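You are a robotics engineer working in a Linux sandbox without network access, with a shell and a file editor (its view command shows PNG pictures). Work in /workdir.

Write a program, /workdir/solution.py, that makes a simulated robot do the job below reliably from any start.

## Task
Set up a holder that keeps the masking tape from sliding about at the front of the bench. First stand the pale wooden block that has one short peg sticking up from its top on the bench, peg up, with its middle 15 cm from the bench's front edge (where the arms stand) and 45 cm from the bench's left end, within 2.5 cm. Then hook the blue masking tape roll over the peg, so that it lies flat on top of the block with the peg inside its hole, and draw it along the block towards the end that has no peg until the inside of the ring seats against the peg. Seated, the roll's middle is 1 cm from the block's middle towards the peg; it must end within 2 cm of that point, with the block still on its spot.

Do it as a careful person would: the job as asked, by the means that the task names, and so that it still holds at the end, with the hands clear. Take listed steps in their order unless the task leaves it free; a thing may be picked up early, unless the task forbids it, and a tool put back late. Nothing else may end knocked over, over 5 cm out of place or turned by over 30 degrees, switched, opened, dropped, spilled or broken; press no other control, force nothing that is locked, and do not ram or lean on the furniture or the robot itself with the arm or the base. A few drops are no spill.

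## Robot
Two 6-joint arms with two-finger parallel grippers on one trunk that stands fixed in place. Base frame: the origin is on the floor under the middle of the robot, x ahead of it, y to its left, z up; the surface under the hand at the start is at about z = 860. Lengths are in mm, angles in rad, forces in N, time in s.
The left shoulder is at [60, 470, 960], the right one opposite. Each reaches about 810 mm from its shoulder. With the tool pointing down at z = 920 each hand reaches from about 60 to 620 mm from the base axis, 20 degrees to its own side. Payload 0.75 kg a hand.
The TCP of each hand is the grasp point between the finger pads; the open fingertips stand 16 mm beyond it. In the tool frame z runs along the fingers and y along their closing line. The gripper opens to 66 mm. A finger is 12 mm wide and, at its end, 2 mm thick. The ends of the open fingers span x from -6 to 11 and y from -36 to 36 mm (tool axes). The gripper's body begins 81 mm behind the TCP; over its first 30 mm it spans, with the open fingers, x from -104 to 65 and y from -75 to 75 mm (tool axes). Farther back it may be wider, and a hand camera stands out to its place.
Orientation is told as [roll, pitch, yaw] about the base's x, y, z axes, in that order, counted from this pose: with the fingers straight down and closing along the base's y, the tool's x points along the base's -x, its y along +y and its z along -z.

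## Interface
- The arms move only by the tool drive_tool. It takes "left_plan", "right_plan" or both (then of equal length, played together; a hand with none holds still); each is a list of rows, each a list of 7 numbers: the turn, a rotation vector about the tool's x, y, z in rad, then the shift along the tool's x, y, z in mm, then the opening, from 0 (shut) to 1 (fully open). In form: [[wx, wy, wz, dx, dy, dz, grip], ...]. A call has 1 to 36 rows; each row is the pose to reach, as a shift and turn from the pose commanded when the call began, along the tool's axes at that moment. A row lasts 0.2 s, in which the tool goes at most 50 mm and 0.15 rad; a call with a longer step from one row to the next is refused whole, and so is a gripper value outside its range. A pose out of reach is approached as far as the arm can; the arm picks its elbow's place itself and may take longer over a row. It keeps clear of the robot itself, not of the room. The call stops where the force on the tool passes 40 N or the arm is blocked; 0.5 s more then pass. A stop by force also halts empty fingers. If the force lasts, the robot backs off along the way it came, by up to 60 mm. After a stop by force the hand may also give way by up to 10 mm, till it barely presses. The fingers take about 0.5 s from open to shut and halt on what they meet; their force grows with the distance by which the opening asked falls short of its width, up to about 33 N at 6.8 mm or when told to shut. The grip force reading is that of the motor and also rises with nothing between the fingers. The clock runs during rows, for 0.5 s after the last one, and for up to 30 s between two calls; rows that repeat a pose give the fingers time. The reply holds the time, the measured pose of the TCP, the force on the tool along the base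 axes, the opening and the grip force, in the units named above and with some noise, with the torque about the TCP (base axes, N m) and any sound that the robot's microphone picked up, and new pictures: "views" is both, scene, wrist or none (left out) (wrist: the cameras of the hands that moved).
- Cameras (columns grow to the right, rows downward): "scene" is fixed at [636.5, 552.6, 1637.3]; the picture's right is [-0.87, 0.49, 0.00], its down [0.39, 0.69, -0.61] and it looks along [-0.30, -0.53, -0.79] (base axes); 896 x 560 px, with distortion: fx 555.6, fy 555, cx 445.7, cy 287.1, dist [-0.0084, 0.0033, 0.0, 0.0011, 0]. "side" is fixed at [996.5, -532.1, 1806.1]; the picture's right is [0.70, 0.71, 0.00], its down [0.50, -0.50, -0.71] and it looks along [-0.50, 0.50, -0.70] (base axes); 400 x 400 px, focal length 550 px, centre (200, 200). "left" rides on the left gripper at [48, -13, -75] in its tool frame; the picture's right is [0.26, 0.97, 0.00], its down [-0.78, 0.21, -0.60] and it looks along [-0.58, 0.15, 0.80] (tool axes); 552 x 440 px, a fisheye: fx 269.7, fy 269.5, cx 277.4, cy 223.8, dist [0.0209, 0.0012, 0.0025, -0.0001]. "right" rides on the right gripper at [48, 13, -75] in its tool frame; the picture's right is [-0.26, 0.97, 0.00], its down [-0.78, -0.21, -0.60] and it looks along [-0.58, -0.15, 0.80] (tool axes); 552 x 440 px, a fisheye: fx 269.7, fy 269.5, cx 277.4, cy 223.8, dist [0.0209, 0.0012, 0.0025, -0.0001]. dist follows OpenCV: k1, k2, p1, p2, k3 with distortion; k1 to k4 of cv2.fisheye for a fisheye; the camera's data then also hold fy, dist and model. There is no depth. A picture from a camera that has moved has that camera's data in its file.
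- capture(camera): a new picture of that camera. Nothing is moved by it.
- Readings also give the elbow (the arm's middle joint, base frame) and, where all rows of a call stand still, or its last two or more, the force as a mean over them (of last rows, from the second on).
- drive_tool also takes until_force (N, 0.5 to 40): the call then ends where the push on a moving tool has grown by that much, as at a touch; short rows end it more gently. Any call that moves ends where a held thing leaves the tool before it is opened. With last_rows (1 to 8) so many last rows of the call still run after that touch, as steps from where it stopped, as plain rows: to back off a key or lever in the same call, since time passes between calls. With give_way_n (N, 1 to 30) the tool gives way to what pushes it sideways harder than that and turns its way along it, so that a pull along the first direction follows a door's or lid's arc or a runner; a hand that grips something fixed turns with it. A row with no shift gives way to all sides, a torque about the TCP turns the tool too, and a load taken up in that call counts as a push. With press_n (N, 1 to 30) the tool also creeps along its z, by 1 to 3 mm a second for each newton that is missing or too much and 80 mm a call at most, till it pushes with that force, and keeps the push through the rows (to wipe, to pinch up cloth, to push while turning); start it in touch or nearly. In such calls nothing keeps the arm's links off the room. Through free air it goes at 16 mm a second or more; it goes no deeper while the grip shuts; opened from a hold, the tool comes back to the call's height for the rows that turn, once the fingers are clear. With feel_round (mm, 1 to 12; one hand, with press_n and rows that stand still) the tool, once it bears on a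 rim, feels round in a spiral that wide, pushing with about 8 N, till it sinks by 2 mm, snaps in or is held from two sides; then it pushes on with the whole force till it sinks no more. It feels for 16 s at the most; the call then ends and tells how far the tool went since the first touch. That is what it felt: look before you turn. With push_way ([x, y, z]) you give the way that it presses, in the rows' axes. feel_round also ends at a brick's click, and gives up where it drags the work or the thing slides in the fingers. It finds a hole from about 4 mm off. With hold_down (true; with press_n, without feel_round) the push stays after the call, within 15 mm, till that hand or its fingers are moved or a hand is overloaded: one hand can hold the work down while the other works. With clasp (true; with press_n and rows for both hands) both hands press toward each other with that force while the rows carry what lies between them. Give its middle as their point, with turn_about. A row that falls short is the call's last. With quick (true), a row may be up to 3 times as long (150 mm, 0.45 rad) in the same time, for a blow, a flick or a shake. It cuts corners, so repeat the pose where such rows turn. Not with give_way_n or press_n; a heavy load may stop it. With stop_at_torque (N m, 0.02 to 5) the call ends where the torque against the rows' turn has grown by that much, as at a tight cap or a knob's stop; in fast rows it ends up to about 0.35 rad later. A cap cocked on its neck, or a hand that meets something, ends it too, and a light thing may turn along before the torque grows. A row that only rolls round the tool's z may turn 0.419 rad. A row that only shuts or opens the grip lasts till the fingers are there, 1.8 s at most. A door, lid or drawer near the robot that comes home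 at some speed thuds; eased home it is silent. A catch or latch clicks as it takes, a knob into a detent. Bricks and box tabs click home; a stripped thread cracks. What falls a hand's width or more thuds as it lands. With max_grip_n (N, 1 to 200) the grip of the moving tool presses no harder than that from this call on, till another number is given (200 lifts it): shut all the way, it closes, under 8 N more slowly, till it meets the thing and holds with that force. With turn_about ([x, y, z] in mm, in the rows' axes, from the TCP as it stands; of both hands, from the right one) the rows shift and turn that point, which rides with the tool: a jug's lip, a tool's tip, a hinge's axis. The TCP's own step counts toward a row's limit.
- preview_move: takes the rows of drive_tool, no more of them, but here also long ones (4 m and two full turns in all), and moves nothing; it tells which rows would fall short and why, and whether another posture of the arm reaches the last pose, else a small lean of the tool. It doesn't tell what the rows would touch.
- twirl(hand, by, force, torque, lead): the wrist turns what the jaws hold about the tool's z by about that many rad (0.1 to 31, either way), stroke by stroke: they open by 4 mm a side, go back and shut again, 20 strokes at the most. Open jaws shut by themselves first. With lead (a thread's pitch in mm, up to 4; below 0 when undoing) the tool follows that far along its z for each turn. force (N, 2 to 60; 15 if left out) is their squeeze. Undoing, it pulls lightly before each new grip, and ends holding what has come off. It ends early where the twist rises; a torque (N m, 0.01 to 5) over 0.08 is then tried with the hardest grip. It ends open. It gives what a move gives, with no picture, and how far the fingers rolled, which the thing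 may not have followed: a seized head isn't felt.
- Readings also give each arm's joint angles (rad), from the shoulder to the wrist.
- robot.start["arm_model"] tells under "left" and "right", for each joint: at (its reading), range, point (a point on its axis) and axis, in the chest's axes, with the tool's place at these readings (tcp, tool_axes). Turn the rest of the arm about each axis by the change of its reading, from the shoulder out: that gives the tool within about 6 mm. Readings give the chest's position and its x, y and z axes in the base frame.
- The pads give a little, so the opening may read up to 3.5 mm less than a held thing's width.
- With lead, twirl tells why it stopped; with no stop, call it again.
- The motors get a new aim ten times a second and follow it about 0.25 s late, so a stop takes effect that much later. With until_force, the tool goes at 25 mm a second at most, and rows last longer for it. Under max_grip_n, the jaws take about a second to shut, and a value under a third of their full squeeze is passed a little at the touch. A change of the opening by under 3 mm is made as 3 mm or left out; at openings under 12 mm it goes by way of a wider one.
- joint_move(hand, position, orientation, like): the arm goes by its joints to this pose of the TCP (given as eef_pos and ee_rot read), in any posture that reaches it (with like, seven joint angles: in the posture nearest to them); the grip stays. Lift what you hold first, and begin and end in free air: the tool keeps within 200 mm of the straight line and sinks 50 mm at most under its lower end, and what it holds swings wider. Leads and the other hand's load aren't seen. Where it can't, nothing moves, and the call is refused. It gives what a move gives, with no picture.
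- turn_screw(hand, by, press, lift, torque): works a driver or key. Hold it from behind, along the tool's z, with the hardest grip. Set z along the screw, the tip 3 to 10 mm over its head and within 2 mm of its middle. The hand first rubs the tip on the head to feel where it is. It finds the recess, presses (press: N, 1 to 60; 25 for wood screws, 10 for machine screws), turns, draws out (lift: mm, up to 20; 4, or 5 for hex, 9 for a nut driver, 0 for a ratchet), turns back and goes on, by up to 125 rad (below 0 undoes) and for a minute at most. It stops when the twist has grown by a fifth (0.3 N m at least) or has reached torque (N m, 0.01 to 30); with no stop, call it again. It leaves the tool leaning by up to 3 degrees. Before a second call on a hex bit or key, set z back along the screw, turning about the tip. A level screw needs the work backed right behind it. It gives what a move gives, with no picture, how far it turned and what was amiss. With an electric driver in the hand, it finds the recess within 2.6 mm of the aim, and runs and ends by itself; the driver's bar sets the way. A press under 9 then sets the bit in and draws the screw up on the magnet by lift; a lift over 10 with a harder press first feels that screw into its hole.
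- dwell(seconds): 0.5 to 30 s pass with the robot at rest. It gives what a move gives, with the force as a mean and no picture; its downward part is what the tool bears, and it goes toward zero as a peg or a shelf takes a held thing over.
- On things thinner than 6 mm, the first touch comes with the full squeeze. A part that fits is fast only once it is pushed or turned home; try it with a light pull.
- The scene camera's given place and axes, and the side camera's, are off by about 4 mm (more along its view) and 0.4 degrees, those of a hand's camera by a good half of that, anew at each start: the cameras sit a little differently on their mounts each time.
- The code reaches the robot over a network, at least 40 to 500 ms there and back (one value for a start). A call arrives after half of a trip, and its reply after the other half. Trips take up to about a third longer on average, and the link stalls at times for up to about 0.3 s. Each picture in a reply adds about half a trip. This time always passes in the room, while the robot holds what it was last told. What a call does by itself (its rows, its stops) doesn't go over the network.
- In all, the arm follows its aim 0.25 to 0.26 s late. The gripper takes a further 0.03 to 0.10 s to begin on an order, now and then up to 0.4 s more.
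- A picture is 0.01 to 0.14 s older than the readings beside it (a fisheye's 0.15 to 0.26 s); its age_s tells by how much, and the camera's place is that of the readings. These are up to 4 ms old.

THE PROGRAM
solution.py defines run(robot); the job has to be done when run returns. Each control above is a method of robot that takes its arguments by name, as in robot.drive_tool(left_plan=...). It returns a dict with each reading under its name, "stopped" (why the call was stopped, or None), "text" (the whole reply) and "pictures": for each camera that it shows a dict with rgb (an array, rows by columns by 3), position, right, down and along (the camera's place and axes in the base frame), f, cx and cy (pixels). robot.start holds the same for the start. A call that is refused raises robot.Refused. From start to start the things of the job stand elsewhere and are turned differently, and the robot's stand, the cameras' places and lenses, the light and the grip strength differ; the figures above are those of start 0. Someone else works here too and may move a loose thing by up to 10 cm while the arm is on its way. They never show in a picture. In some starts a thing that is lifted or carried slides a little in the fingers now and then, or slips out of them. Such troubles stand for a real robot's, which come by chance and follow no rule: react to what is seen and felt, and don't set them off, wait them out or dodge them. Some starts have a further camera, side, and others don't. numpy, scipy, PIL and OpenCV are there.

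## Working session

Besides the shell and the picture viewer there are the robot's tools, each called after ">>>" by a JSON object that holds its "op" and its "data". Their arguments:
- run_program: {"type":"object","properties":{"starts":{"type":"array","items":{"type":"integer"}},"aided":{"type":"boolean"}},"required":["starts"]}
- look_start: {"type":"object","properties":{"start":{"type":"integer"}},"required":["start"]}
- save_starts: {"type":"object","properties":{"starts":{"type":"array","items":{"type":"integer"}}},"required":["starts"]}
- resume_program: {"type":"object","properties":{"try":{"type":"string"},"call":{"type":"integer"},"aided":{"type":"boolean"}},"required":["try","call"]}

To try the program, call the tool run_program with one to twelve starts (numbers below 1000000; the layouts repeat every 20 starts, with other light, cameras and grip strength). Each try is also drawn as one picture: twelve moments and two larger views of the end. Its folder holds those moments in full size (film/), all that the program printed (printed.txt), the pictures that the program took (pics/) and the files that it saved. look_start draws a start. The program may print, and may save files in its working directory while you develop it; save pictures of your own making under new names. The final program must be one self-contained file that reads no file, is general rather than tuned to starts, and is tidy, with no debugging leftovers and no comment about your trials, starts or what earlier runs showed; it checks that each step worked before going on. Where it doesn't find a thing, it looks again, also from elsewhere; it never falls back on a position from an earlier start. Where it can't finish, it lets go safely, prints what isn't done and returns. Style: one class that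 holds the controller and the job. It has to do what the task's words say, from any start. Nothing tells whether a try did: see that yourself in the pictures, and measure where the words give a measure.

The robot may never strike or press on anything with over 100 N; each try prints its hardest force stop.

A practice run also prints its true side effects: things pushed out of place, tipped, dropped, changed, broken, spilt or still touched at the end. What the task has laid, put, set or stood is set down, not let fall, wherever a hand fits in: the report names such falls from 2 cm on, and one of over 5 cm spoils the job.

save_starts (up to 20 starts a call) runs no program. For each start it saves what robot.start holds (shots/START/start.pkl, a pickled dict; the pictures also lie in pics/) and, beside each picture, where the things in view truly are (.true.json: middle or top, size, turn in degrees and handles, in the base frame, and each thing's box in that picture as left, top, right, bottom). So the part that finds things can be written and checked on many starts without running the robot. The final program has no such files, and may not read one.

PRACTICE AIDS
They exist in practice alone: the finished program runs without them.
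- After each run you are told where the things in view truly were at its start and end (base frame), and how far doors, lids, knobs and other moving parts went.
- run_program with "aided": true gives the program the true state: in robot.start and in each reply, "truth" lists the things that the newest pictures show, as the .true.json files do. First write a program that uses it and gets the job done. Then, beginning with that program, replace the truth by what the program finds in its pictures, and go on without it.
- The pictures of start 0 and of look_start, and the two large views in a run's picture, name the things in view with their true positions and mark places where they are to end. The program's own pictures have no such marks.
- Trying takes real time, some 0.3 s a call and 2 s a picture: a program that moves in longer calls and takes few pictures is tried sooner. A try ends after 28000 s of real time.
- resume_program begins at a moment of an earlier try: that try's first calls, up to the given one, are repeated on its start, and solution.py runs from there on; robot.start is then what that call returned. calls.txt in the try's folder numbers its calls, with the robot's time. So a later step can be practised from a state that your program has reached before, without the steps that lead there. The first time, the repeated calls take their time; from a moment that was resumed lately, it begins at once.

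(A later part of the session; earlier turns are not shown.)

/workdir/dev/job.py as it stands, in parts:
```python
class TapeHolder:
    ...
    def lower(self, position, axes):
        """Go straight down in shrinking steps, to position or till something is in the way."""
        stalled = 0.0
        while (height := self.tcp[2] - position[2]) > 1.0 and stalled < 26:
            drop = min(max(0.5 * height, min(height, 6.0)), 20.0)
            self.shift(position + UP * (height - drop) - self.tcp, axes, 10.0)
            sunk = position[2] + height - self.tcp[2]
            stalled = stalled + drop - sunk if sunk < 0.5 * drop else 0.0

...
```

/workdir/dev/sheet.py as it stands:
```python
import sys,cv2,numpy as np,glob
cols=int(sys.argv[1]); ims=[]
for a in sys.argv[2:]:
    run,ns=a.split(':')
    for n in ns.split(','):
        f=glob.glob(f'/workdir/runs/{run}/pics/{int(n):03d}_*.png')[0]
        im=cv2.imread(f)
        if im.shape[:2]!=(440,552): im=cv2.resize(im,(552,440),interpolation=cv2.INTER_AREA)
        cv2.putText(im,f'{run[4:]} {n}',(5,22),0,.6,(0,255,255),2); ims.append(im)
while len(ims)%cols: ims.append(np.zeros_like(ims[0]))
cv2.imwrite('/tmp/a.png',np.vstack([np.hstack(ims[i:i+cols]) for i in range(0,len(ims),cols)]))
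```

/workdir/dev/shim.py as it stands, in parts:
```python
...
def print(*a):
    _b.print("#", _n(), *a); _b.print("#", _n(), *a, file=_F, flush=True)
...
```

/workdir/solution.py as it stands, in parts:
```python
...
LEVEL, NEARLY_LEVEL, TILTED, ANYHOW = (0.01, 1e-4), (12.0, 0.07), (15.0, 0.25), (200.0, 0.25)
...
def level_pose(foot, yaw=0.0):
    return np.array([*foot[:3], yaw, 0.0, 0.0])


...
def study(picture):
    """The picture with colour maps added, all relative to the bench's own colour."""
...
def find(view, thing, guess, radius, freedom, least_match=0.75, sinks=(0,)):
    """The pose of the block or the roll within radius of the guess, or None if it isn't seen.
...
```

View /workdir/runs/021_start860013/film.png

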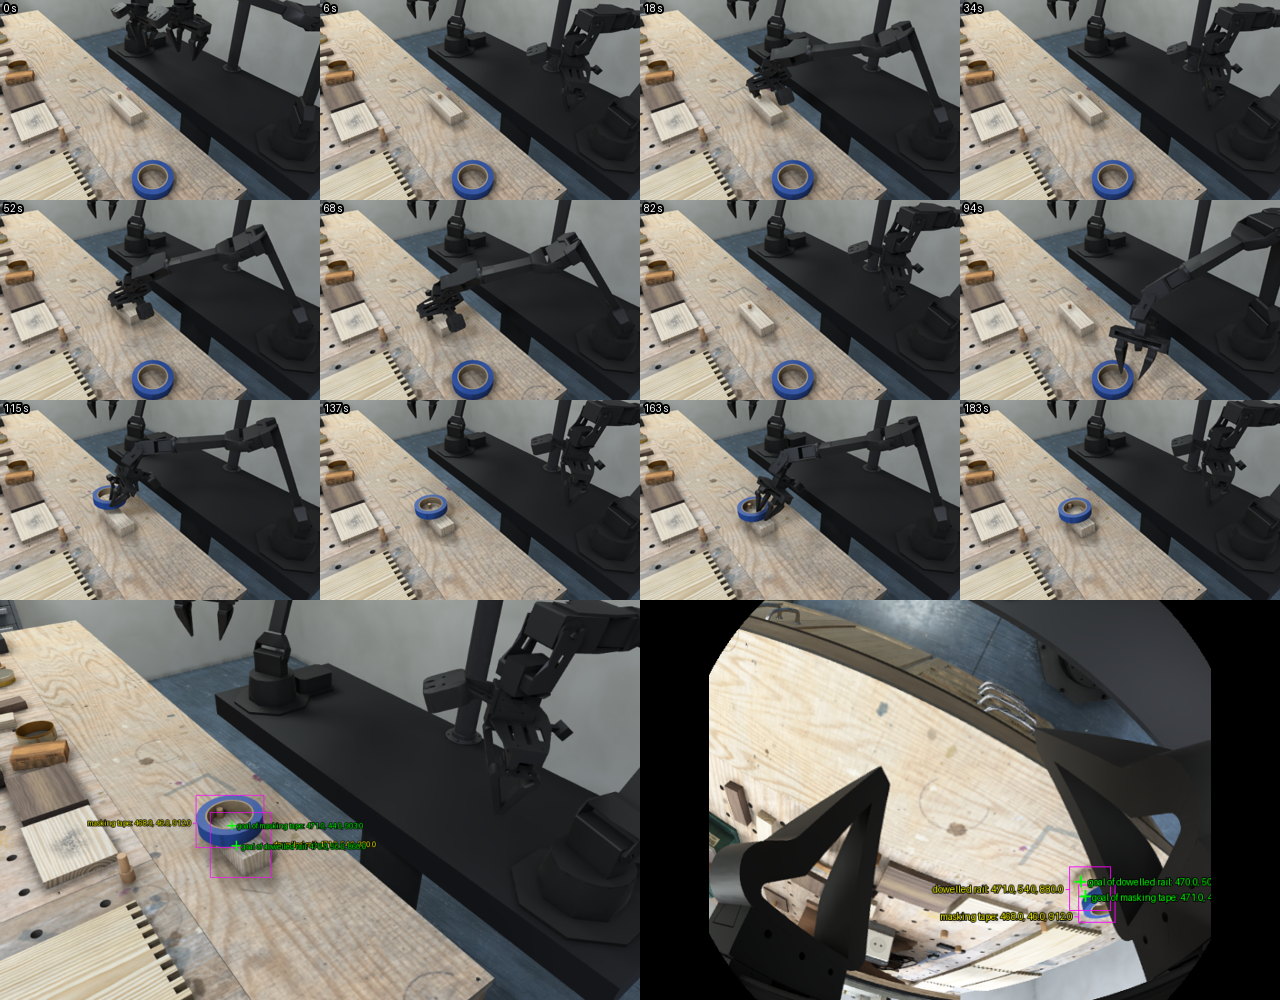

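```bash
cd /workdir; python dev/sheet.py 3 021_start860013:11,21,40 021_start655120:11,75,90; sed -n 1,36p runs/021_start860013/calls.txt | tr '\n' ';'; cd dev; cat > t21.py <<'E'
import sys,json,glob,cv2,numpy as np
sys.path.insert(0,'/workdir'); sys.dont_write_bytecode=True
from solution import *
np.set_printoptions(suppress=True,precision=2,linewidth=200)
def load(f):
    j=json.load(open(f[:-4]+'.json')); j={k:(np.array(v) if isinstance(v,list) else v) for k,v in j.items()}
    j['rgb']=cv2.imread(f)[...,::-1].copy(); return study(j)
for run,ns in (('021_start860013',(7,32)),('021_start655120',(7,16,67,83,107)),('021_start129981',(7,23))):
    for n in ns:
        v=load(f'/workdir/runs/{run}/pics/{n:03d}_scene.png')
        print(run,n,find(v,'block',level_pose([420,50,860]),450,LEVEL))
for n in (11,21,36,40):
    print(n,json.load(open(f'/workdir/runs/021_start860013/pics/{n:03d}_left.json'))['position'])
E
python t21.py
```

```text
1 2.0 s drive_tool;2 4.3 s drive_tool;3 4.4 s capture;4 4.8 s capture;5 5.4 s capture;6 5.6 s capture;7 6.0 s capture;8 12.8 s drive_tool;9 13.9 s dwell;10 14.1 s capture;11 15.4 s drive_tool;12 16.2 s drive_tool;13 17.1 s drive_tool;14 17.9 s drive_tool;15 18.7 s drive_tool;16 19.5 s drive_tool;17 20.3 s drive_tool;18 21.4 s dwell;19 21.5 s capture;20 23.0 s drive_tool;21 24.3 s drive_tool;22 25.5 s drive_tool;23 26.9 s drive_tool;24 27.9 s drive_tool;25 32.7 s drive_tool;26 33.5 s drive_tool;27 33.6 s capture;28 34.1 s capture;29 41.0 s drive_tool;30 42.1 s dwell;31 42.2 s capture;32 43.5 s drive_tool;33 44.4 s drive_tool;34 45.5 s dwell;35 45.6 s capture;36 47.1 s drive_tool;021_start860013 7 [413.46   8.43 860.    -1.57  -0.     0.  ]
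021_start860013 32 [413.39   8.37 860.    -1.57  -0.     0.  ]
021_start655120 7 [ 450.75 -139.57  860.     -1.57   -0.      0.  ]
021_start655120 16 [ 450.81 -139.33  860.     -1.57   -0.      0.  ]
021_start655120 67 [463.97  43.01 860.    -1.58  -0.     0.  ]
021_start655120 83 [535.09  42.92 860.    -1.61  -0.     0.  ]
021_start655120 107 [460.2   43.97 860.    -1.61  -0.     0.  ]
021_start129981 7 [ 353.02 -211.84  860.     -1.57    0.      0.  ]
021_start129981 23 [ 432.24 -188.92  860.     -1.59    0.      0.  ]
11 [422.4, 25.0, 1073.8]
21 [423.9, 10.1, 1035.9]
36 [423.9, 23.0, 1071.0]
40 [424.0, 7.5, 1037.0]
```

View /tmp/a.png

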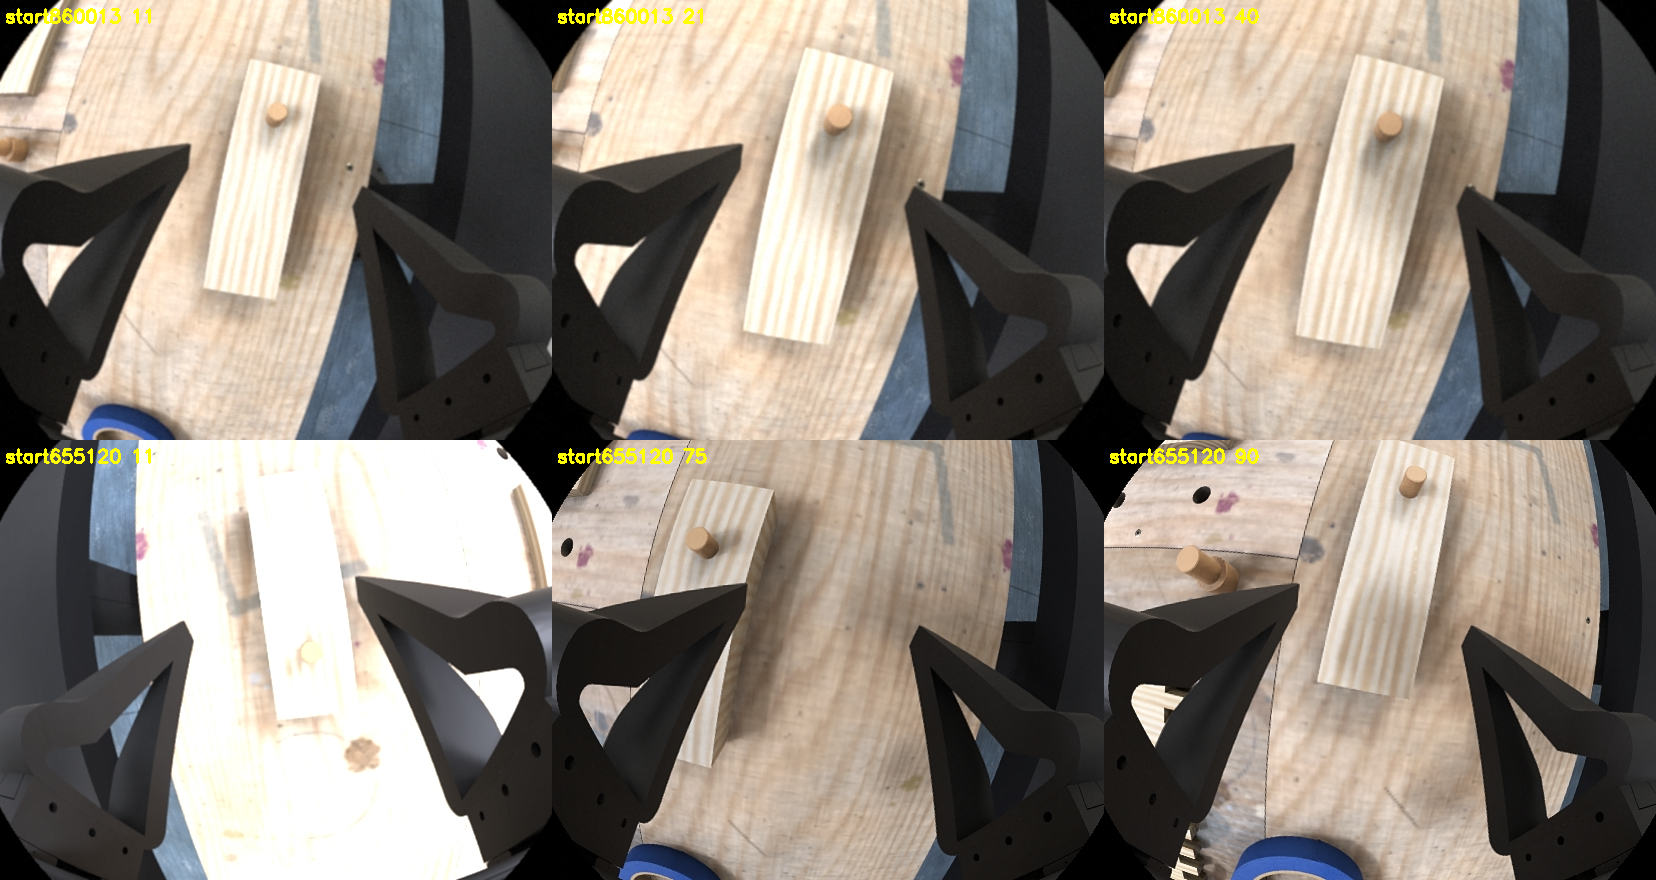

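```bash
cd /workdir; cat dev/vision.py dev/job.py dev/shim.py > solution.py; python - <<'E'
import glob,cv2,numpy as np,collections
rows=[]
for f in sorted(glob.glob('/workdir/runs/0[12][0-9]_*/pics/*.png')):
    r=f.split('/')[3]
    if r<'015': continue
    im=cv2.imread(f); sat=(im.min(-1)>=250).mean(); red=(im[...,2]>=253).mean()
    rows.append((sat,red,r,f.split('/')[-1]))
print(len(rows))
for x in sorted(rows,reverse=True)[:22]: print('%.2f %.2f'%x[:2],*x[2:])
print([ (round(x[0],2),round(x[1],2),x[3]) for x in rows if x[2]=='021_start655120' and 'right' in x[3]])
E
```

```text
2709
0.38 0.49 021_start655120 011_right.png
0.34 0.38 021_start655120 000_right.png
0.29 0.40 019_start7305 000_right.png
0.28 0.29 020_start7318 000_right.png
0.19 0.27 015_start168 000_right.png
0.18 0.34 015_start161 000_right.png
0.17 0.25 016_start177 000_right.png
0.17 0.21 016_start173 000_right.png
0.15 0.26 020_start7313 000_left.png
0.15 0.29 017_start26 154_left.png
0.14 0.36 017_start26 084_left.png
0.14 0.21 016_start172 000_right.png
0.13 0.25 018_start26 000_left.png
0.13 0.25 017_start26 000_left.png
0.12 0.34 021_start655120 058_right.png
0.12 0.34 021_start655120 040_right.png
0.12 0.25 017_start26 006_left.png
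0.11 0.21 019_start7305 000_left.png
0.10 0.31 021_start655120 045_right.png
0.10 0.23 018_start26 007_left.png
0.10 0.23 017_start26 093_left.png
0.10 0.23 017_start26 098_left.png
[(np.float64(0.34), np.float64(0.38), '000_right.png'), (np.float64(0.38), np.float64(0.49), '011_right.png'), (np.float64(0.08), np.float64(0.38), '021_right.png'), (np.float64(0.06), np.float64(0.27), '025_right.png'), (np.float64(0.02), np.float64(0.12), '035_right.png'), (np.float64(0.12), np.float64(0.34), '040_right.png'), (np.float64(0.1), np.float64(0.31), '045_right.png'), (np.float64(0.12), np.float64(0.34), '058_right.png')]
```

>>> {"op": "run_program", "data": {"starts": [860013], "aided": true}}

```text
start 860013: the program ran to its end; ended at 170 s after 148 calls; force stops 0; side effects: none; picture: runs/022_start860013/film.png
truly, at the start (base frame, mm): dowelled rail middle [413.0, 17.0, 880.0], turned -90.0 degrees; front of the bench top [450.0, -500.0, 860.0], turned -90.0 degrees; masking tape middle [511.0, 329.0, 872.0], turned -174.0 degrees; dowel peg middle [413.0, -23.0, 900.0], slid to 0.0 (shut 0.0, open 18.0); bench dog middle [650.0, 25.0, 886.0], turned -90.0 degrees
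truly, at the end (base frame, mm): dowelled rail middle [469.0, 47.0, 880.0], turned -90.0 degrees; front of the bench top [450.0, -500.0, 860.0], turned -90.0 degrees; masking tape middle [466.0, 39.0, 912.0], turned 134.0 degrees
truly, parts that move: dowel peg slides from 0 (shut) to 18 (open) mm: 0 at the start, 0 to 0 on the way, 0 at the end; top drawer unit drawer slides from 0 (shut) to 445 (open) mm: 0 at the start, 0 to 0 on the way, 0 at the end
# 14 Looking again, as the block has been moved.
< holder play 23.6 way 23.6
< holder play 0.5 way 0.6
# 148 Done: the block is on its spot and the roll is seated against the peg.
calls 148 time 169.3
```

```bash
cd /workdir; cat > solution.py <<'E'
def run(robot):
    s = robot.start
    print({k: s.get(k) for k in ("left_eef_pos", "left_ee_rot", "left_wrist_force", "stopped")})
    robot.dwell(seconds=0.5)
    r = robot.capture(camera="left"); robot.capture(camera="scene")
    print([(t["name"], t["centre"]) for t in r.get("truth") or [] if "rail" in t["name"]])
E
```

```text
(no output)
```

>>> {"op": "resume_program", "data": {"try": "021_start860013", "call": 23, "aided": true}}

```text
start 860013: the program ran to its end; ended at 28 s after 3 calls; force stops 0; side effects: none; picture: runs/023_start860013/film.png
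truly, at the start (base frame, mm): dowelled rail middle [413.0, 17.0, 880.0], turned -90.0 degrees; front of the bench top [450.0, -500.0, 860.0], turned -90.0 degrees; masking tape middle [511.0, 329.0, 872.0], turned -174.0 degrees; dowel peg middle [413.0, -23.0, 900.0], slid to 0.0 (shut 0.0, open 18.0); bench dog middle [650.0, 25.0, 886.0], turned -90.0 degrees
truly, at the end (base frame, mm): dowelled rail middle [413.0, 17.0, 880.0], turned -90.0 degrees; front of the bench top [450.0, -500.0, 860.0], turned -90.0 degrees; masking tape middle [511.0, 329.0, 872.0], turned -174.0 degrees; dowel peg middle [413.0, -23.0, 900.0], slid to 0.0 (shut 0.0, open 18.0); bench dog middle [650.0, 25.0, 886.0], turned -90.0 degrees; pine lid panel middle [705.0, -114.0, 868.0], turned -90.0 degrees
truly, parts that move: dowel peg slides from 0 (shut) to 18 (open) mm: 0 at the start, 0 to 0 on the way, 0 at the end; top drawer unit drawer slides from 0 (shut) to 445 (open) mm: 0 at the start, 0 to 0 on the way, 0 at the end
{'left_eef_pos': [409.9, 40.9, 960.3], 'left_ee_rot': [-0.005, 0.509, 1.585], 'left_wrist_force': [15.5, -14.0, -0.9], 'stopped': None}
[('dowelled rail', [413.0, 17.0, 880.0])]
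```

>>> {"op": "resume_program", "data": {"try": "021_start860013", "call": 21, "aided": true}}

```text
start 860013: the program ran to its end; ended at 26 s after 3 calls; force stops 0; side effects: none; picture: runs/024_start860013/film.png
truly, at the start (base frame, mm): dowelled rail middle [413.0, 17.0, 880.0], turned -90.0 degrees; front of the bench top [450.0, -500.0, 860.0], turned -90.0 degrees; masking tape middle [511.0, 329.0, 872.0], turned -174.0 degrees; dowel peg middle [413.0, -23.0, 900.0], slid to 0.0 (shut 0.0, open 18.0); bench dog middle [650.0, 25.0, 886.0], turned -90.0 degrees
truly, at the end (base frame, mm): dowelled rail middle [413.0, 17.0, 880.0], turned -90.0 degrees; front of the bench top [450.0, -500.0, 860.0], turned -90.0 degrees; masking tape middle [511.0, 329.0, 872.0], turned -174.0 degrees; dowel peg middle [413.0, -23.0, 900.0], slid to 0.0 (shut 0.0, open 18.0); bench dog middle [650.0, 25.0, 886.0], turned -90.0 degrees; pine lid panel middle [705.0, -114.0, 868.0], turned -90.0 degrees; top drawer unit drawer middle [558.0, -270.0, 650.0], slid to 0.0 (shut 0.0, open 445.0); walnut panel middle [700.0, -304.0, 868.0], turned -90.0 degrees
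truly, parts that move: dowel peg slides from 0 (shut) to 18 (open) mm: 0 at the start, 0 to 0 on the way, 0 at the end; top drawer unit drawer slides from 0 (shut) to 445 (open) mm: 0 at the start, 0 to 0 on the way, 0 at the end
{'left_eef_pos': [413.2, 15.0, 932.8], 'left_ee_rot': [-0.031, 0.527, 1.573], 'left_wrist_force': [4.6, -1.7, 5.9], 'stopped': None}
[('dowelled rail', [413.0, 17.0, 880.0])]
```

>>> {"op": "resume_program", "data": {"try": "021_start860013", "call": 20, "aided": true}}

```text
start 860013: the program ran to its end; ended at 25 s after 3 calls; force stops 0; side effects: none; picture: runs/025_start860013/film.png
truly, at the start (base frame, mm): dowelled rail middle [413.0, 17.0, 880.0], turned -90.0 degrees; front of the bench top [450.0, -500.0, 860.0], turned -90.0 degrees; masking tape middle [511.0, 329.0, 872.0], turned -174.0 degrees; dowel peg middle [413.0, -23.0, 900.0], slid to 0.0 (shut 0.0, open 18.0); bench dog middle [650.0, 25.0, 886.0], turned -90.0 degrees
truly, at the end (base frame, mm): dowelled rail middle [413.0, 17.0, 880.0], turned -90.0 degrees; front of the bench top [450.0, -500.0, 860.0], turned -90.0 degrees; masking tape middle [511.0, 329.0, 872.0], turned -174.0 degrees; dowel peg middle [413.0, -23.0, 900.0], slid to 0.0 (shut 0.0, open 18.0); bench dog middle [650.0, 25.0, 886.0], turned -90.0 degrees; pine lid panel middle [705.0, -114.0, 868.0], turned -90.0 degrees; top drawer unit drawer middle [558.0, -270.0, 650.0], slid to 0.0 (shut 0.0, open 445.0); walnut panel middle [700.0, -304.0, 868.0], turned -90.0 degrees
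truly, parts that move: dowel peg slides from 0 (shut) to 18 (open) mm: 0 at the start, 0 to 0 on the way, 0 at the end; top drawer unit drawer slides from 0 (shut) to 445 (open) mm: 0 at the start, 0 to 0 on the way, 0 at the end
{'left_eef_pos': [415.0, 16.0, 938.7], 'left_ee_rot': [-0.026, 0.518, 1.585], 'left_wrist_force': [12.3, -9.6, 2.6], 'stopped': None}
[('dowelled rail', [413.0, 17.0, 880.0])]
```

>>> {"op": "resume_program", "data": {"try": "021_start860013", "call": 18, "aided": true}}

```text
start 860013: the program ran to its end; ended at 23 s after 3 calls; force stops 0; side effects: none; picture: runs/026_start860013/film.png
truly, at the start (base frame, mm): dowelled rail middle [413.0, 17.0, 880.0], turned -90.0 degrees; front of the bench top [450.0, -500.0, 860.0], turned -90.0 degrees; masking tape middle [511.0, 329.0, 872.0], turned -174.0 degrees; dowel peg middle [413.0, -23.0, 900.0], slid to 0.0 (shut 0.0, open 18.0); bench dog middle [650.0, 25.0, 886.0], turned -90.0 degrees
truly, at the end (base frame, mm): dowelled rail middle [413.0, 17.0, 880.0], turned -90.0 degrees; front of the bench top [450.0, -500.0, 860.0], turned -90.0 degrees; masking tape middle [511.0, 329.0, 872.0], turned -174.0 degrees; dowel peg middle [413.0, -23.0, 900.0], slid to 0.0 (shut 0.0, open 18.0); bench dog middle [650.0, 25.0, 886.0], turned -90.0 degrees; pine lid panel middle [705.0, -114.0, 868.0], turned -90.0 degrees; walnut panel middle [700.0, -304.0, 868.0], turned -90.0 degrees; top drawer unit drawer middle [558.0, -270.0, 650.0], slid to 0.0 (shut 0.0, open 445.0)
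truly, parts that move: dowel peg slides from 0 (shut) to 18 (open) mm: 0 at the start, 0 to 0 on the way, 0 at the end; top drawer unit drawer slides from 0 (shut) to 445 (open) mm: 0 at the start, 0 to 0 on the way, 0 at the end
{'left_eef_pos': [412.9, 16.6, 946.3], 'left_ee_rot': [-0.005, 0.504, 1.588], 'left_wrist_force': [9.4, -8.0, -3.2], 'stopped': None}
[('dowelled rail', [413.0, 17.0, 880.0])]
```

```bash
cd /workdir; cp dev/old/solution_019.py solution.py; md5sum solution.py; ls runs | tail -5
```

```text
ac4ccadcadc3e2a17d6e6475fc76e073  solution.py
022_start860013
023_start860013
024_start860013
025_start860013
026_start860013
```

```bash
cd /workdir; cat > dev/t22.py <<'E'
import pickle,glob,numpy as np
from scipy.spatial.transform import Rotation as R
D=np.diag([-1.,1,-1]); out=[]
for f in sorted(glob.glob('/workdir/runs/0*/log.pkl')):
    run=f.split('/')[3]
    if run<'011': continue
    L=pickle.load(open(f,'rb')); pos={h:np.array(L[0][2][h+'_eef_pos']) for h in('left','right')}; seq=[]; prev=None
    def flush():
        global seq
        if len(seq)>=3 and seq[0][0]>14: out.append((run,seq))
        seq=[]
    for name,k,r in L[1:]:
        if name in('mark','note'): continue
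        if name!='drive_tool': flush(); prev=name; continue
        h='left' if 'left_plan' in k else 'right'; row=np.array(k[h+'_plan'][-1]); n=len(k[h+'_plan'])
        w=R.from_euler('xyz',r[h+'_ee_rot']).as_matrix()@D@row[3:6]; p=np.array(r[h+'_eef_pos'])
        if w[2]<-0.9 and n>=np.linalg.norm(w)/10 and (seq or prev=='capture') and -w[2]<22: seq.append((-w[2],pos[h][2]-p[2]))
        else: flush()
        pos[h]=p; prev=name
res=[]
for run,seq in out:
    st=0;first=0;later=0;moved=False
    for d,s in seq:
        if abs(d-3)<.3: break
        if s<.5*d: st+=d-s
        else: st=0;moved=True
        if moved: later=max(later,st)
        else: first=max(first,st)
    res.append((first,later,run,np.round(seq[:5],1).tolist()))
print(len(res),'descents; initial stall pct',np.percentile([r[0] for r in res],[50,90,97,100]).round(1),'later',np.percentile([r[1] for r in res],[50,90,97,100]).round(1))
for r in sorted(res,reverse=True)[:6]: print(round(r[0],1),*r[2:])
for r in sorted(res,key=lambda r:-r[1])[:4]: print('later',round(r[1],1),*r[2:])
E
python dev/t22.py
```

```text
223 descents; initial stall pct [ 0.  12.1 22.3 32.6] later [ 0.   0.6 12.4 19.3]
32.6 018_start25 [[18.5, 9.0], [13.2, 0.4], [13.0, 2.7], [11.6, 16.8], [6.0, 0.9]]
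30.1 017_start25 [[17.5, 1.4], [16.4, 2.4], [3.0, -0.3], [3.0, 3.0], [3.0, 2.3]]
27.6 017_start31 [[15.5, 4.4], [13.1, 3.5], [11.4, 4.4], [3.0, 2.5], [3.0, 4.0]]
25.5 013_start2 [[19.0, 6.5], [15.3, 2.3], [14.2, 16.0], [6.2, 3.7], [6.0, 6.6]]
23.8 018_start36 [[19.9, 9.5], [15.0, 1.6], [14.2, 7.6], [10.3, 13.1], [6.0, 3.6]]
22.6 011_start26 [[20.0, 9.4], [20.0, 8.0], [20.0, 20.6], [11.3, 10.6], [6.0, 5.9]]
later 19.3 012_start26 [[19.9, 19.2], [19.7, 9.1], [15.1, 6.4], [11.9, 13.9], [6.0, 4.5]]
later 18.3 011_start8 [[19.9, 12.4], [13.3, 6.0], [10.3, -0.7], [10.7, 6.6], [7.4, 3.8]]
later 18.2 011_start19 [[18.5, 10.1], [13.3, 4.5], [11.0, 1.6], [10.2, 10.0], [6.0, 5.4]]
later 17.4 018_start33 [[18.2, 9.6], [13.2, 5.2], [10.6, 1.2], [10.0, 10.9], [6.0, 3.6]]
```

```bash
cd /workdir; python - <<'E'
p='dev/job.py'
s=open(p).read()
a='''        stalled = 0.0
        while (height :='''
b='''        stalled = -20.0  # the joints' friction has to be overcome before the hand begins to sink
        while (height :='''
assert s.count(a)==1
open(p,'w').write(s.replace(a,b))
E
cat dev/vision.py dev/job.py > solution.py; python -B -c "import solution"; cp solution.py dev/old/solution_027.py; diff dev/old/solution_019.py solution.py; md5sum solution.py
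```

```text
569c569
<         stalled = 0.0
---
>         stalled = -20.0  # the joints' friction has to be overcome before the hand begins to sink
af81763011542fa81817ed11f362f57b  solution.py
```

>>> {"op": "run_program", "data": {"starts": [21540,33781,45902,58123,60344,72565,84786,96907,109128,111349]}}

```text
start 21540: the program ran to its end; ended at 213 s after 191 calls; force stops 0; side effects: none; picture: runs/027_start21540/film.png
truly, at the start (base frame, mm): dowelled rail middle [456.0, -132.0, 880.0], turned -90.0 degrees; front of the bench top [450.0, -450.0, 860.0], turned -90.0 degrees; masking tape middle [570.0, 314.0, 872.0], turned -14.0 degrees; dowel peg middle [456.0, -172.0, 900.0], slid to 0.0 (shut 0.0, open 18.0); bench dog middle [650.0, 75.0, 886.0], turned -90.0 degrees; pine lid panel middle [746.0, -125.0, 868.0], turned -90.0 degrees
truly, at the end (base frame, mm): dowelled rail middle [469.0, 85.0, 880.0], turned -90.0 degrees; front of the bench top [450.0, -450.0, 860.0], turned -90.0 degrees; masking tape middle [469.0, 78.0, 912.0], turned -82.0 degrees
truly, parts that move: dowel peg slides from 0 (shut) to 18 (open) mm: 0 at the start, 0 to 0 on the way, 0 at the end; top drawer unit drawer slides from 0 (shut) to 445 (open) mm: 0 at the start, 0 to 0 on the way, 0 at the end; second drawer unit drawer slides from 0 (shut) to 445 (open) mm: 0 at the start, 0 to 0 on the way, 0 at the end
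Looking again, as the roll has been moved.
Done: the block is on its spot and the roll is seated against the peg.

start 33781: the program ran to its end; ended at 187 s after 142 calls; force stops 0; side effects: none; picture: runs/027_start33781/film.png
truly, at the start (base frame, mm): dowelled rail middle [354.0, -218.0, 880.0], turned -90.0 degrees; front of the bench top [400.0, -500.0, 860.0], turned -90.0 degrees; masking tape middle [436.0, 247.0, 872.0], turned -89.0 degrees; dowel peg middle [354.0, -258.0, 900.0], slid to 0.0 (shut 0.0, open 18.0); pine lid panel middle [551.0, -175.0, 868.0], turned -90.0 degrees; walnut panel middle [546.0, -365.0, 868.0], turned -90.0 degrees; bench dog middle [600.0, 25.0, 886.0], turned -90.0 degrees
truly, at the end (base frame, mm): dowelled rail middle [418.0, 59.0, 880.0], turned -90.0 degrees; front of the bench top [400.0, -500.0, 860.0], turned -90.0 degrees; masking tape middle [419.0, 52.0, 912.0], turned -143.0 degrees; sanding block middle [521.0, -515.0, 875.0], turned -19.0 degrees; walnut panel middle [546.0, -365.0, 868.0], turned -90.0 degrees; oil dish middle [506.0, -620.0, 875.0], turned -82.0 degrees; pine lid panel middle [551.0, -175.0, 868.0], turned -90.0 degrees; oil brush middle [624.0, -560.0, 868.0], turned 85.0 degrees
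truly, parts that move: dowel peg slides from 0 (shut) to 18 (open) mm: 0 at the start, 0 to 0 on the way, 0 at the end; top drawer unit drawer slides from 0 (shut) to 445 (open) mm: 0 at the start, 0 to 0 on the way, 0 at the end; second drawer unit drawer slides from 0 (shut) to 445 (open) mm: 0 at the start, 0 to 0 on the way, 0 at the end
Done: the block is on its spot and the roll is seated against the peg.

start 45902: the program ran to its end; ended at 170 s after 134 calls; force stops 0; side effects: none; picture: runs/027_start45902/film.png
truly, at the start (base frame, mm): dowelled rail middle [343.0, -187.0, 880.0], turned -90.0 degrees; front of the bench top [400.0, -550.0, 860.0], turned -90.0 degrees; masking tape middle [377.0, 217.0, 872.0], turned 1.0 degrees; dowel peg middle [343.0, -227.0, 900.0], slid to 0.0 (shut 0.0, open 18.0); pine lid panel middle [546.0, -225.0, 868.0], turned -90.0 degrees; walnut panel middle [541.0, -415.0, 868.0], turned -90.0 degrees; bench dog middle [600.0, -25.0, 886.0], turned -90.0 degrees; sanding block middle [516.0, -565.0, 875.0], turned -19.0 degrees
truly, at the end (base frame, mm): dowelled rail middle [418.0, 9.0, 880.0], turned -90.0 degrees; front of the bench top [400.0, -550.0, 860.0], turned -90.0 degrees; masking tape middle [414.0, 2.0, 912.0], turned -52.0 degrees; walnut panel middle [541.0, -415.0, 868.0], turned -90.0 degrees; sanding block middle [516.0, -565.0, 875.0], turned -19.0 degrees; pine lid panel middle [546.0, -225.0, 868.0], turned -90.0 degrees; oil dish middle [501.0, -670.0, 875.0], turned -82.0 degrees; dowel peg middle [418.0, -31.0, 900.0], slid to 0.0 (shut 0.0, open 18.0)
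truly, parts that move: dowel peg slides from 0 (shut) to 18 (open) mm: 0 at the start, 0 to 0 on the way, 0 at the end; top drawer unit drawer slides from 0 (shut) to 445 (open) mm: 0 at the start, 0 to 0 on the way, 0 at the end; second drawer unit drawer slides from 0 (shut) to 445 (open) mm: 0 at the start, 0 to 0 on the way, 0 at the end
Done: the block is on its spot and the roll is seated against the peg.

start 58123: the program ran to its end; ended at 141 s after 129 calls; force stops 0; side effects: none; picture: runs/027_start58123/film.png
truly, at the start (base frame, mm): dowelled rail middle [414.0, -96.0, 880.0], turned -90.0 degrees; front of the bench top [400.0, -500.0, 860.0], turned -90.0 degrees; masking tape middle [348.0, 333.0, 872.0], turned -134.0 degrees; dowel peg middle [414.0, -136.0, 900.0], slid to 0.0 (shut 0.0, open 18.0); pine lid panel middle [560.0, -175.0, 868.0], turned -90.0 degrees; bench dog middle [600.0, 25.0, 886.0], turned -90.0 degrees; walnut panel middle [555.0, -365.0, 868.0], turned -90.0 degrees
truly, at the end (base frame, mm): dowelled rail middle [421.0, 50.0, 880.0], turned -90.0 degrees; front of the bench top [400.0, -500.0, 860.0], turned -90.0 degrees; masking tape middle [424.0, 42.0, 912.0], turned 176.0 degrees; sanding block middle [530.0, -515.0, 875.0], turned -19.0 degrees; walnut panel middle [555.0, -365.0, 868.0], turned -90.0 degrees; oil dish middle [515.0, -620.0, 875.0], turned -82.0 degrees; pine lid panel middle [560.0, -175.0, 868.0], turned -90.0 degrees
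truly, parts that move: dowel peg slides from 0 (shut) to 18 (open) mm: 0 at the start, 0 to 0 on the way, 0 at the end; top drawer unit drawer slides from 0 (shut) to 445 (open) mm: 0 at the start, 0 to 0 on the way, 0 at the end; second drawer unit drawer slides from 0 (shut) to 445 (open) mm: 0 at the start, 0 to 0 on the way, 0 at the end
Done: the block is on its spot and the roll is seated against the peg.

start 60344: the program ran to its end; ended at 164 s after 131 calls; force stops 0; side effects: none; picture: runs/027_start60344/film.png
truly, at the start (base frame, mm): dowelled rail middle [465.0, -143.0, 880.0], turned -90.0 degrees; front of the bench top [400.0, -500.0, 860.0], turned -90.0 degrees; masking tape middle [412.0, 274.0, 872.0], turned -49.0 degrees; dowel peg middle [465.0, -183.0, 900.0], slid to 0.0 (shut 0.0, open 18.0); bench dog middle [600.0, 25.0, 886.0], turned -90.0 degrees; pine lid panel middle [655.0, -112.0, 868.0], turned -90.0 degrees; walnut panel middle [650.0, -312.0, 868.0], turned -90.0 degrees
truly, at the end (base frame, mm): dowelled rail middle [421.0, 54.0, 880.0], turned -89.0 degrees; front of the bench top [400.0, -500.0, 860.0], turned -90.0 degrees; masking tape middle [422.0, 46.0, 912.0], turned -97.0 degrees; sanding block middle [625.0, -452.0, 875.0], turned -19.0 degrees; oil dish middle [610.0, -557.0, 875.0], turned -82.0 degrees
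truly, parts that move: dowel peg slides from 0 (shut) to 18 (open) mm: 0 at the start, 0 to 0 on the way, 0 at the end; top drawer unit drawer slides from 0 (shut) to 445 (open) mm: 0 at the start, 0 to 0 on the way, 0 at the end
Done: the block is on its spot and the roll is seated against the peg.

start 72565: the program ran to its end; ended at 174 s after 155 calls; force stops 0; side effects: none; picture: runs/027_start72565/film.png
truly, at the start (base frame, mm): dowelled rail middle [389.0, -258.0, 880.0], turned -90.0 degrees; front of the bench top [450.0, -550.0, 860.0], turned -90.0 degrees; masking tape middle [403.0, 226.0, 872.0], turned -117.0 degrees; dowel peg middle [389.0, -298.0, 900.0], slid to 0.0 (shut 0.0, open 18.0); bench dog middle [650.0, -25.0, 886.0], turned -90.0 degrees; pine lid panel middle [705.0, -257.0, 868.0], turned -90.0 degrees
truly, at the end (base frame, mm): dowelled rail middle [471.0, -1.0, 880.0], turned -91.0 degrees; front of the bench top [450.0, -550.0, 860.0], turned -90.0 degrees; masking tape middle [468.0, -9.0, 912.0], turned -171.0 degrees
truly, parts that move: dowel peg slides from 0 (shut) to 18 (open) mm: 0 at the start, 0 to 0 on the way, 0 at the end; top drawer unit drawer slides from 0 (shut) to 445 (open) mm: 0 at the start, 0 to 0 on the way, 0 at the end; second drawer unit drawer slides from 0 (shut) to 445 (open) mm: 0 at the start, 0 to 0 on the way, 0 at the end
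Looking again, as the block has been moved.
Done: the block is on its spot and the roll is seated against the peg.

start 84786: the program ran to its end; ended at 211 s after 144 calls; force stops 0; side effects: none; picture: runs/027_start84786/film.png
truly, at the start (base frame, mm): dowelled rail middle [516.0, -23.0, 880.0], turned -90.0 degrees; front of the bench top [450.0, -450.0, 860.0], turned -90.0 degrees; masking tape middle [560.0, 279.0, 872.0], turned 96.0 degrees; oil dish middle [660.0, -603.0, 875.0], turned -82.0 degrees; dowel peg middle [516.0, -63.0, 900.0], slid to 0.0 (shut 0.0, open 18.0); sanding block middle [675.0, -498.0, 875.0], turned -19.0 degrees; pegged walnut rail middle [702.0, -828.0, 871.0], turned 7.0 degrees; pegged pine rail middle [742.0, -733.0, 871.0], turned -6.0 degrees; wax tin lid middle [670.0, -940.0, 883.0], turned -80.0 degrees; wax tin middle [670.0, -940.0, 872.0], turned -80.0 degrees
truly, at the end (base frame, mm): dowelled rail middle [471.0, 101.0, 880.0], turned -90.0 degrees; front of the bench top [450.0, -450.0, 860.0], turned -90.0 degrees; masking tape middle [471.0, 93.0, 912.0], turned 42.0 degrees; dowel peg middle [471.0, 61.0, 900.0], slid to 0.0 (shut 0.0, open 18.0)
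truly, parts that move: dowel peg slides from 0 (shut) to 18 (open) mm: 0 at the start, 0 to 0 on the way, 0 at the end; top drawer unit drawer slides from 0 (shut) to 445 (open) mm: 0 at the start, 0 to 0 on the way, 0 at the end; second drawer unit drawer slides from 0 (shut) to 445 (open) mm: 0 at the start, 0 to 0 on the way, 0 at the end
Looking again, as the block has been moved.
Done: the block is on its spot and the roll is seated against the peg.

start 96907: the program ran to its end; ended at 148 s after 133 calls; force stops 0; side effects: none; picture: runs/027_start96907/film.png
truly, at the start (base frame, mm): dowelled rail middle [362.0, -86.0, 880.0], turned -90.0 degrees; masking tape middle [412.0, 290.0, 872.0], turned 70.0 degrees; dowel peg middle [362.0, -126.0, 900.0], slid to 0.0 (shut 0.0, open 18.0); bench dog middle [650.0, 25.0, 886.0], turned -90.0 degrees; pine lid panel middle [604.0, -175.0, 868.0], turned -90.0 degrees
truly, at the end (base frame, mm): dowelled rail middle [470.0, 53.0, 880.0], turned -90.0 degrees; front of the bench top [450.0, -500.0, 860.0], turned -90.0 degrees; masking tape middle [466.0, 46.0, 912.0], turned 11.0 degrees; sanding block middle [574.0, -515.0, 875.0], turned -19.0 degrees; walnut panel middle [599.0, -365.0, 868.0], turned -90.0 degrees; oil dish middle [559.0, -620.0, 875.0], turned -82.0 degrees
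truly, parts that move: dowel peg slides from 0 (shut) to 18 (open) mm: 0 at the start, 0 to 0 on the way, 0 at the end; top drawer unit drawer slides from 0 (shut) to 445 (open) mm: 0 at the start, 0 to 0 on the way, 0 at the end; second drawer unit drawer slides from 0 (shut) to 445 (open) mm: 0 at the start, 0 to 0 on the way, 0 at the end
Done: the block is on its spot and the roll is seated against the peg.

start 109128: the program ran to its end; ended at 191 s after 166 calls; force stops 0; side effects: none; picture: runs/027_start109128/film.png
truly, at the start (base frame, mm): dowelled rail middle [401.0, -224.0, 880.0], turned -90.0 degrees; front of the bench top [450.0, -550.0, 860.0], turned -90.0 degrees; masking tape middle [473.0, 152.0, 872.0], turned 85.0 degrees; dowel peg middle [401.0, -264.0, 900.0], slid to 0.0 (shut 0.0, open 18.0); bench dog middle [650.0, -25.0, 886.0], turned -90.0 degrees; pine lid panel middle [705.0, -253.0, 868.0], turned -90.0 degrees
truly, at the end (base frame, mm): dowelled rail middle [471.0, 4.0, 880.0], turned -89.0 degrees; front of the bench top [450.0, -550.0, 860.0], turned -90.0 degrees; masking tape middle [467.0, -3.0, 912.0], turned 40.0 degrees
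truly, parts that move: dowel peg slides from 0 (shut) to 18 (open) mm: 0 at the start, 0 to 0 on the way, 0 at the end; top drawer unit drawer slides from 0 (shut) to 445 (open) mm: 0 at the start, 0 to 0 on the way, 0 at the end
Looking again, as the block has been moved.
Done: the block is on its spot and the roll is seated against the peg.

start 111349: the program ran to its end; ended at 194 s after 133 calls; force stops 0; side effects: none; picture: runs/027_start111349/film.png
truly, at the start (base frame, mm): dowelled rail middle [308.0, -96.0, 880.0], turned -90.0 degrees; front of the bench top [400.0, -500.0, 860.0], turned -90.0 degrees; masking tape middle [375.0, 345.0, 872.0], turned 163.0 degrees; dowel peg middle [308.0, -136.0, 900.0], slid to 0.0 (shut 0.0, open 18.0); pine lid panel middle [554.0, -175.0, 868.0], turned -90.0 degrees; bench dog middle [600.0, 25.0, 886.0], turned -90.0 degrees
truly, at the end (base frame, mm): dowelled rail middle [412.0, 49.0, 880.0], turned -88.0 degrees; front of the bench top [400.0, -500.0, 860.0], turned -90.0 degrees; masking tape middle [410.0, 41.0, 912.0], turned 107.0 degrees; sanding block middle [524.0, -515.0, 875.0], turned -19.0 degrees; walnut panel middle [549.0, -365.0, 868.0], turned -90.0 degrees; oil dish middle [509.0, -620.0, 875.0], turned -82.0 degrees; pine lid panel middle [554.0, -175.0, 868.0], turned -90.0 degrees
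truly, parts that move: dowel peg slides from 0 (shut) to 18 (open) mm: 0 at the start, 0 to 0 on the way, 0 at the end; top drawer unit drawer slides from 0 (shut) to 445 (open) mm: 0 at the start, 0 to 0 on the way, 0 at the end; second drawer unit drawer slides from 0 (shut) to 445 (open) mm: 0 at the start, 0 to 0 on the way, 0 at the end
Done: the block is on its spot and the roll is seated against the peg.
```

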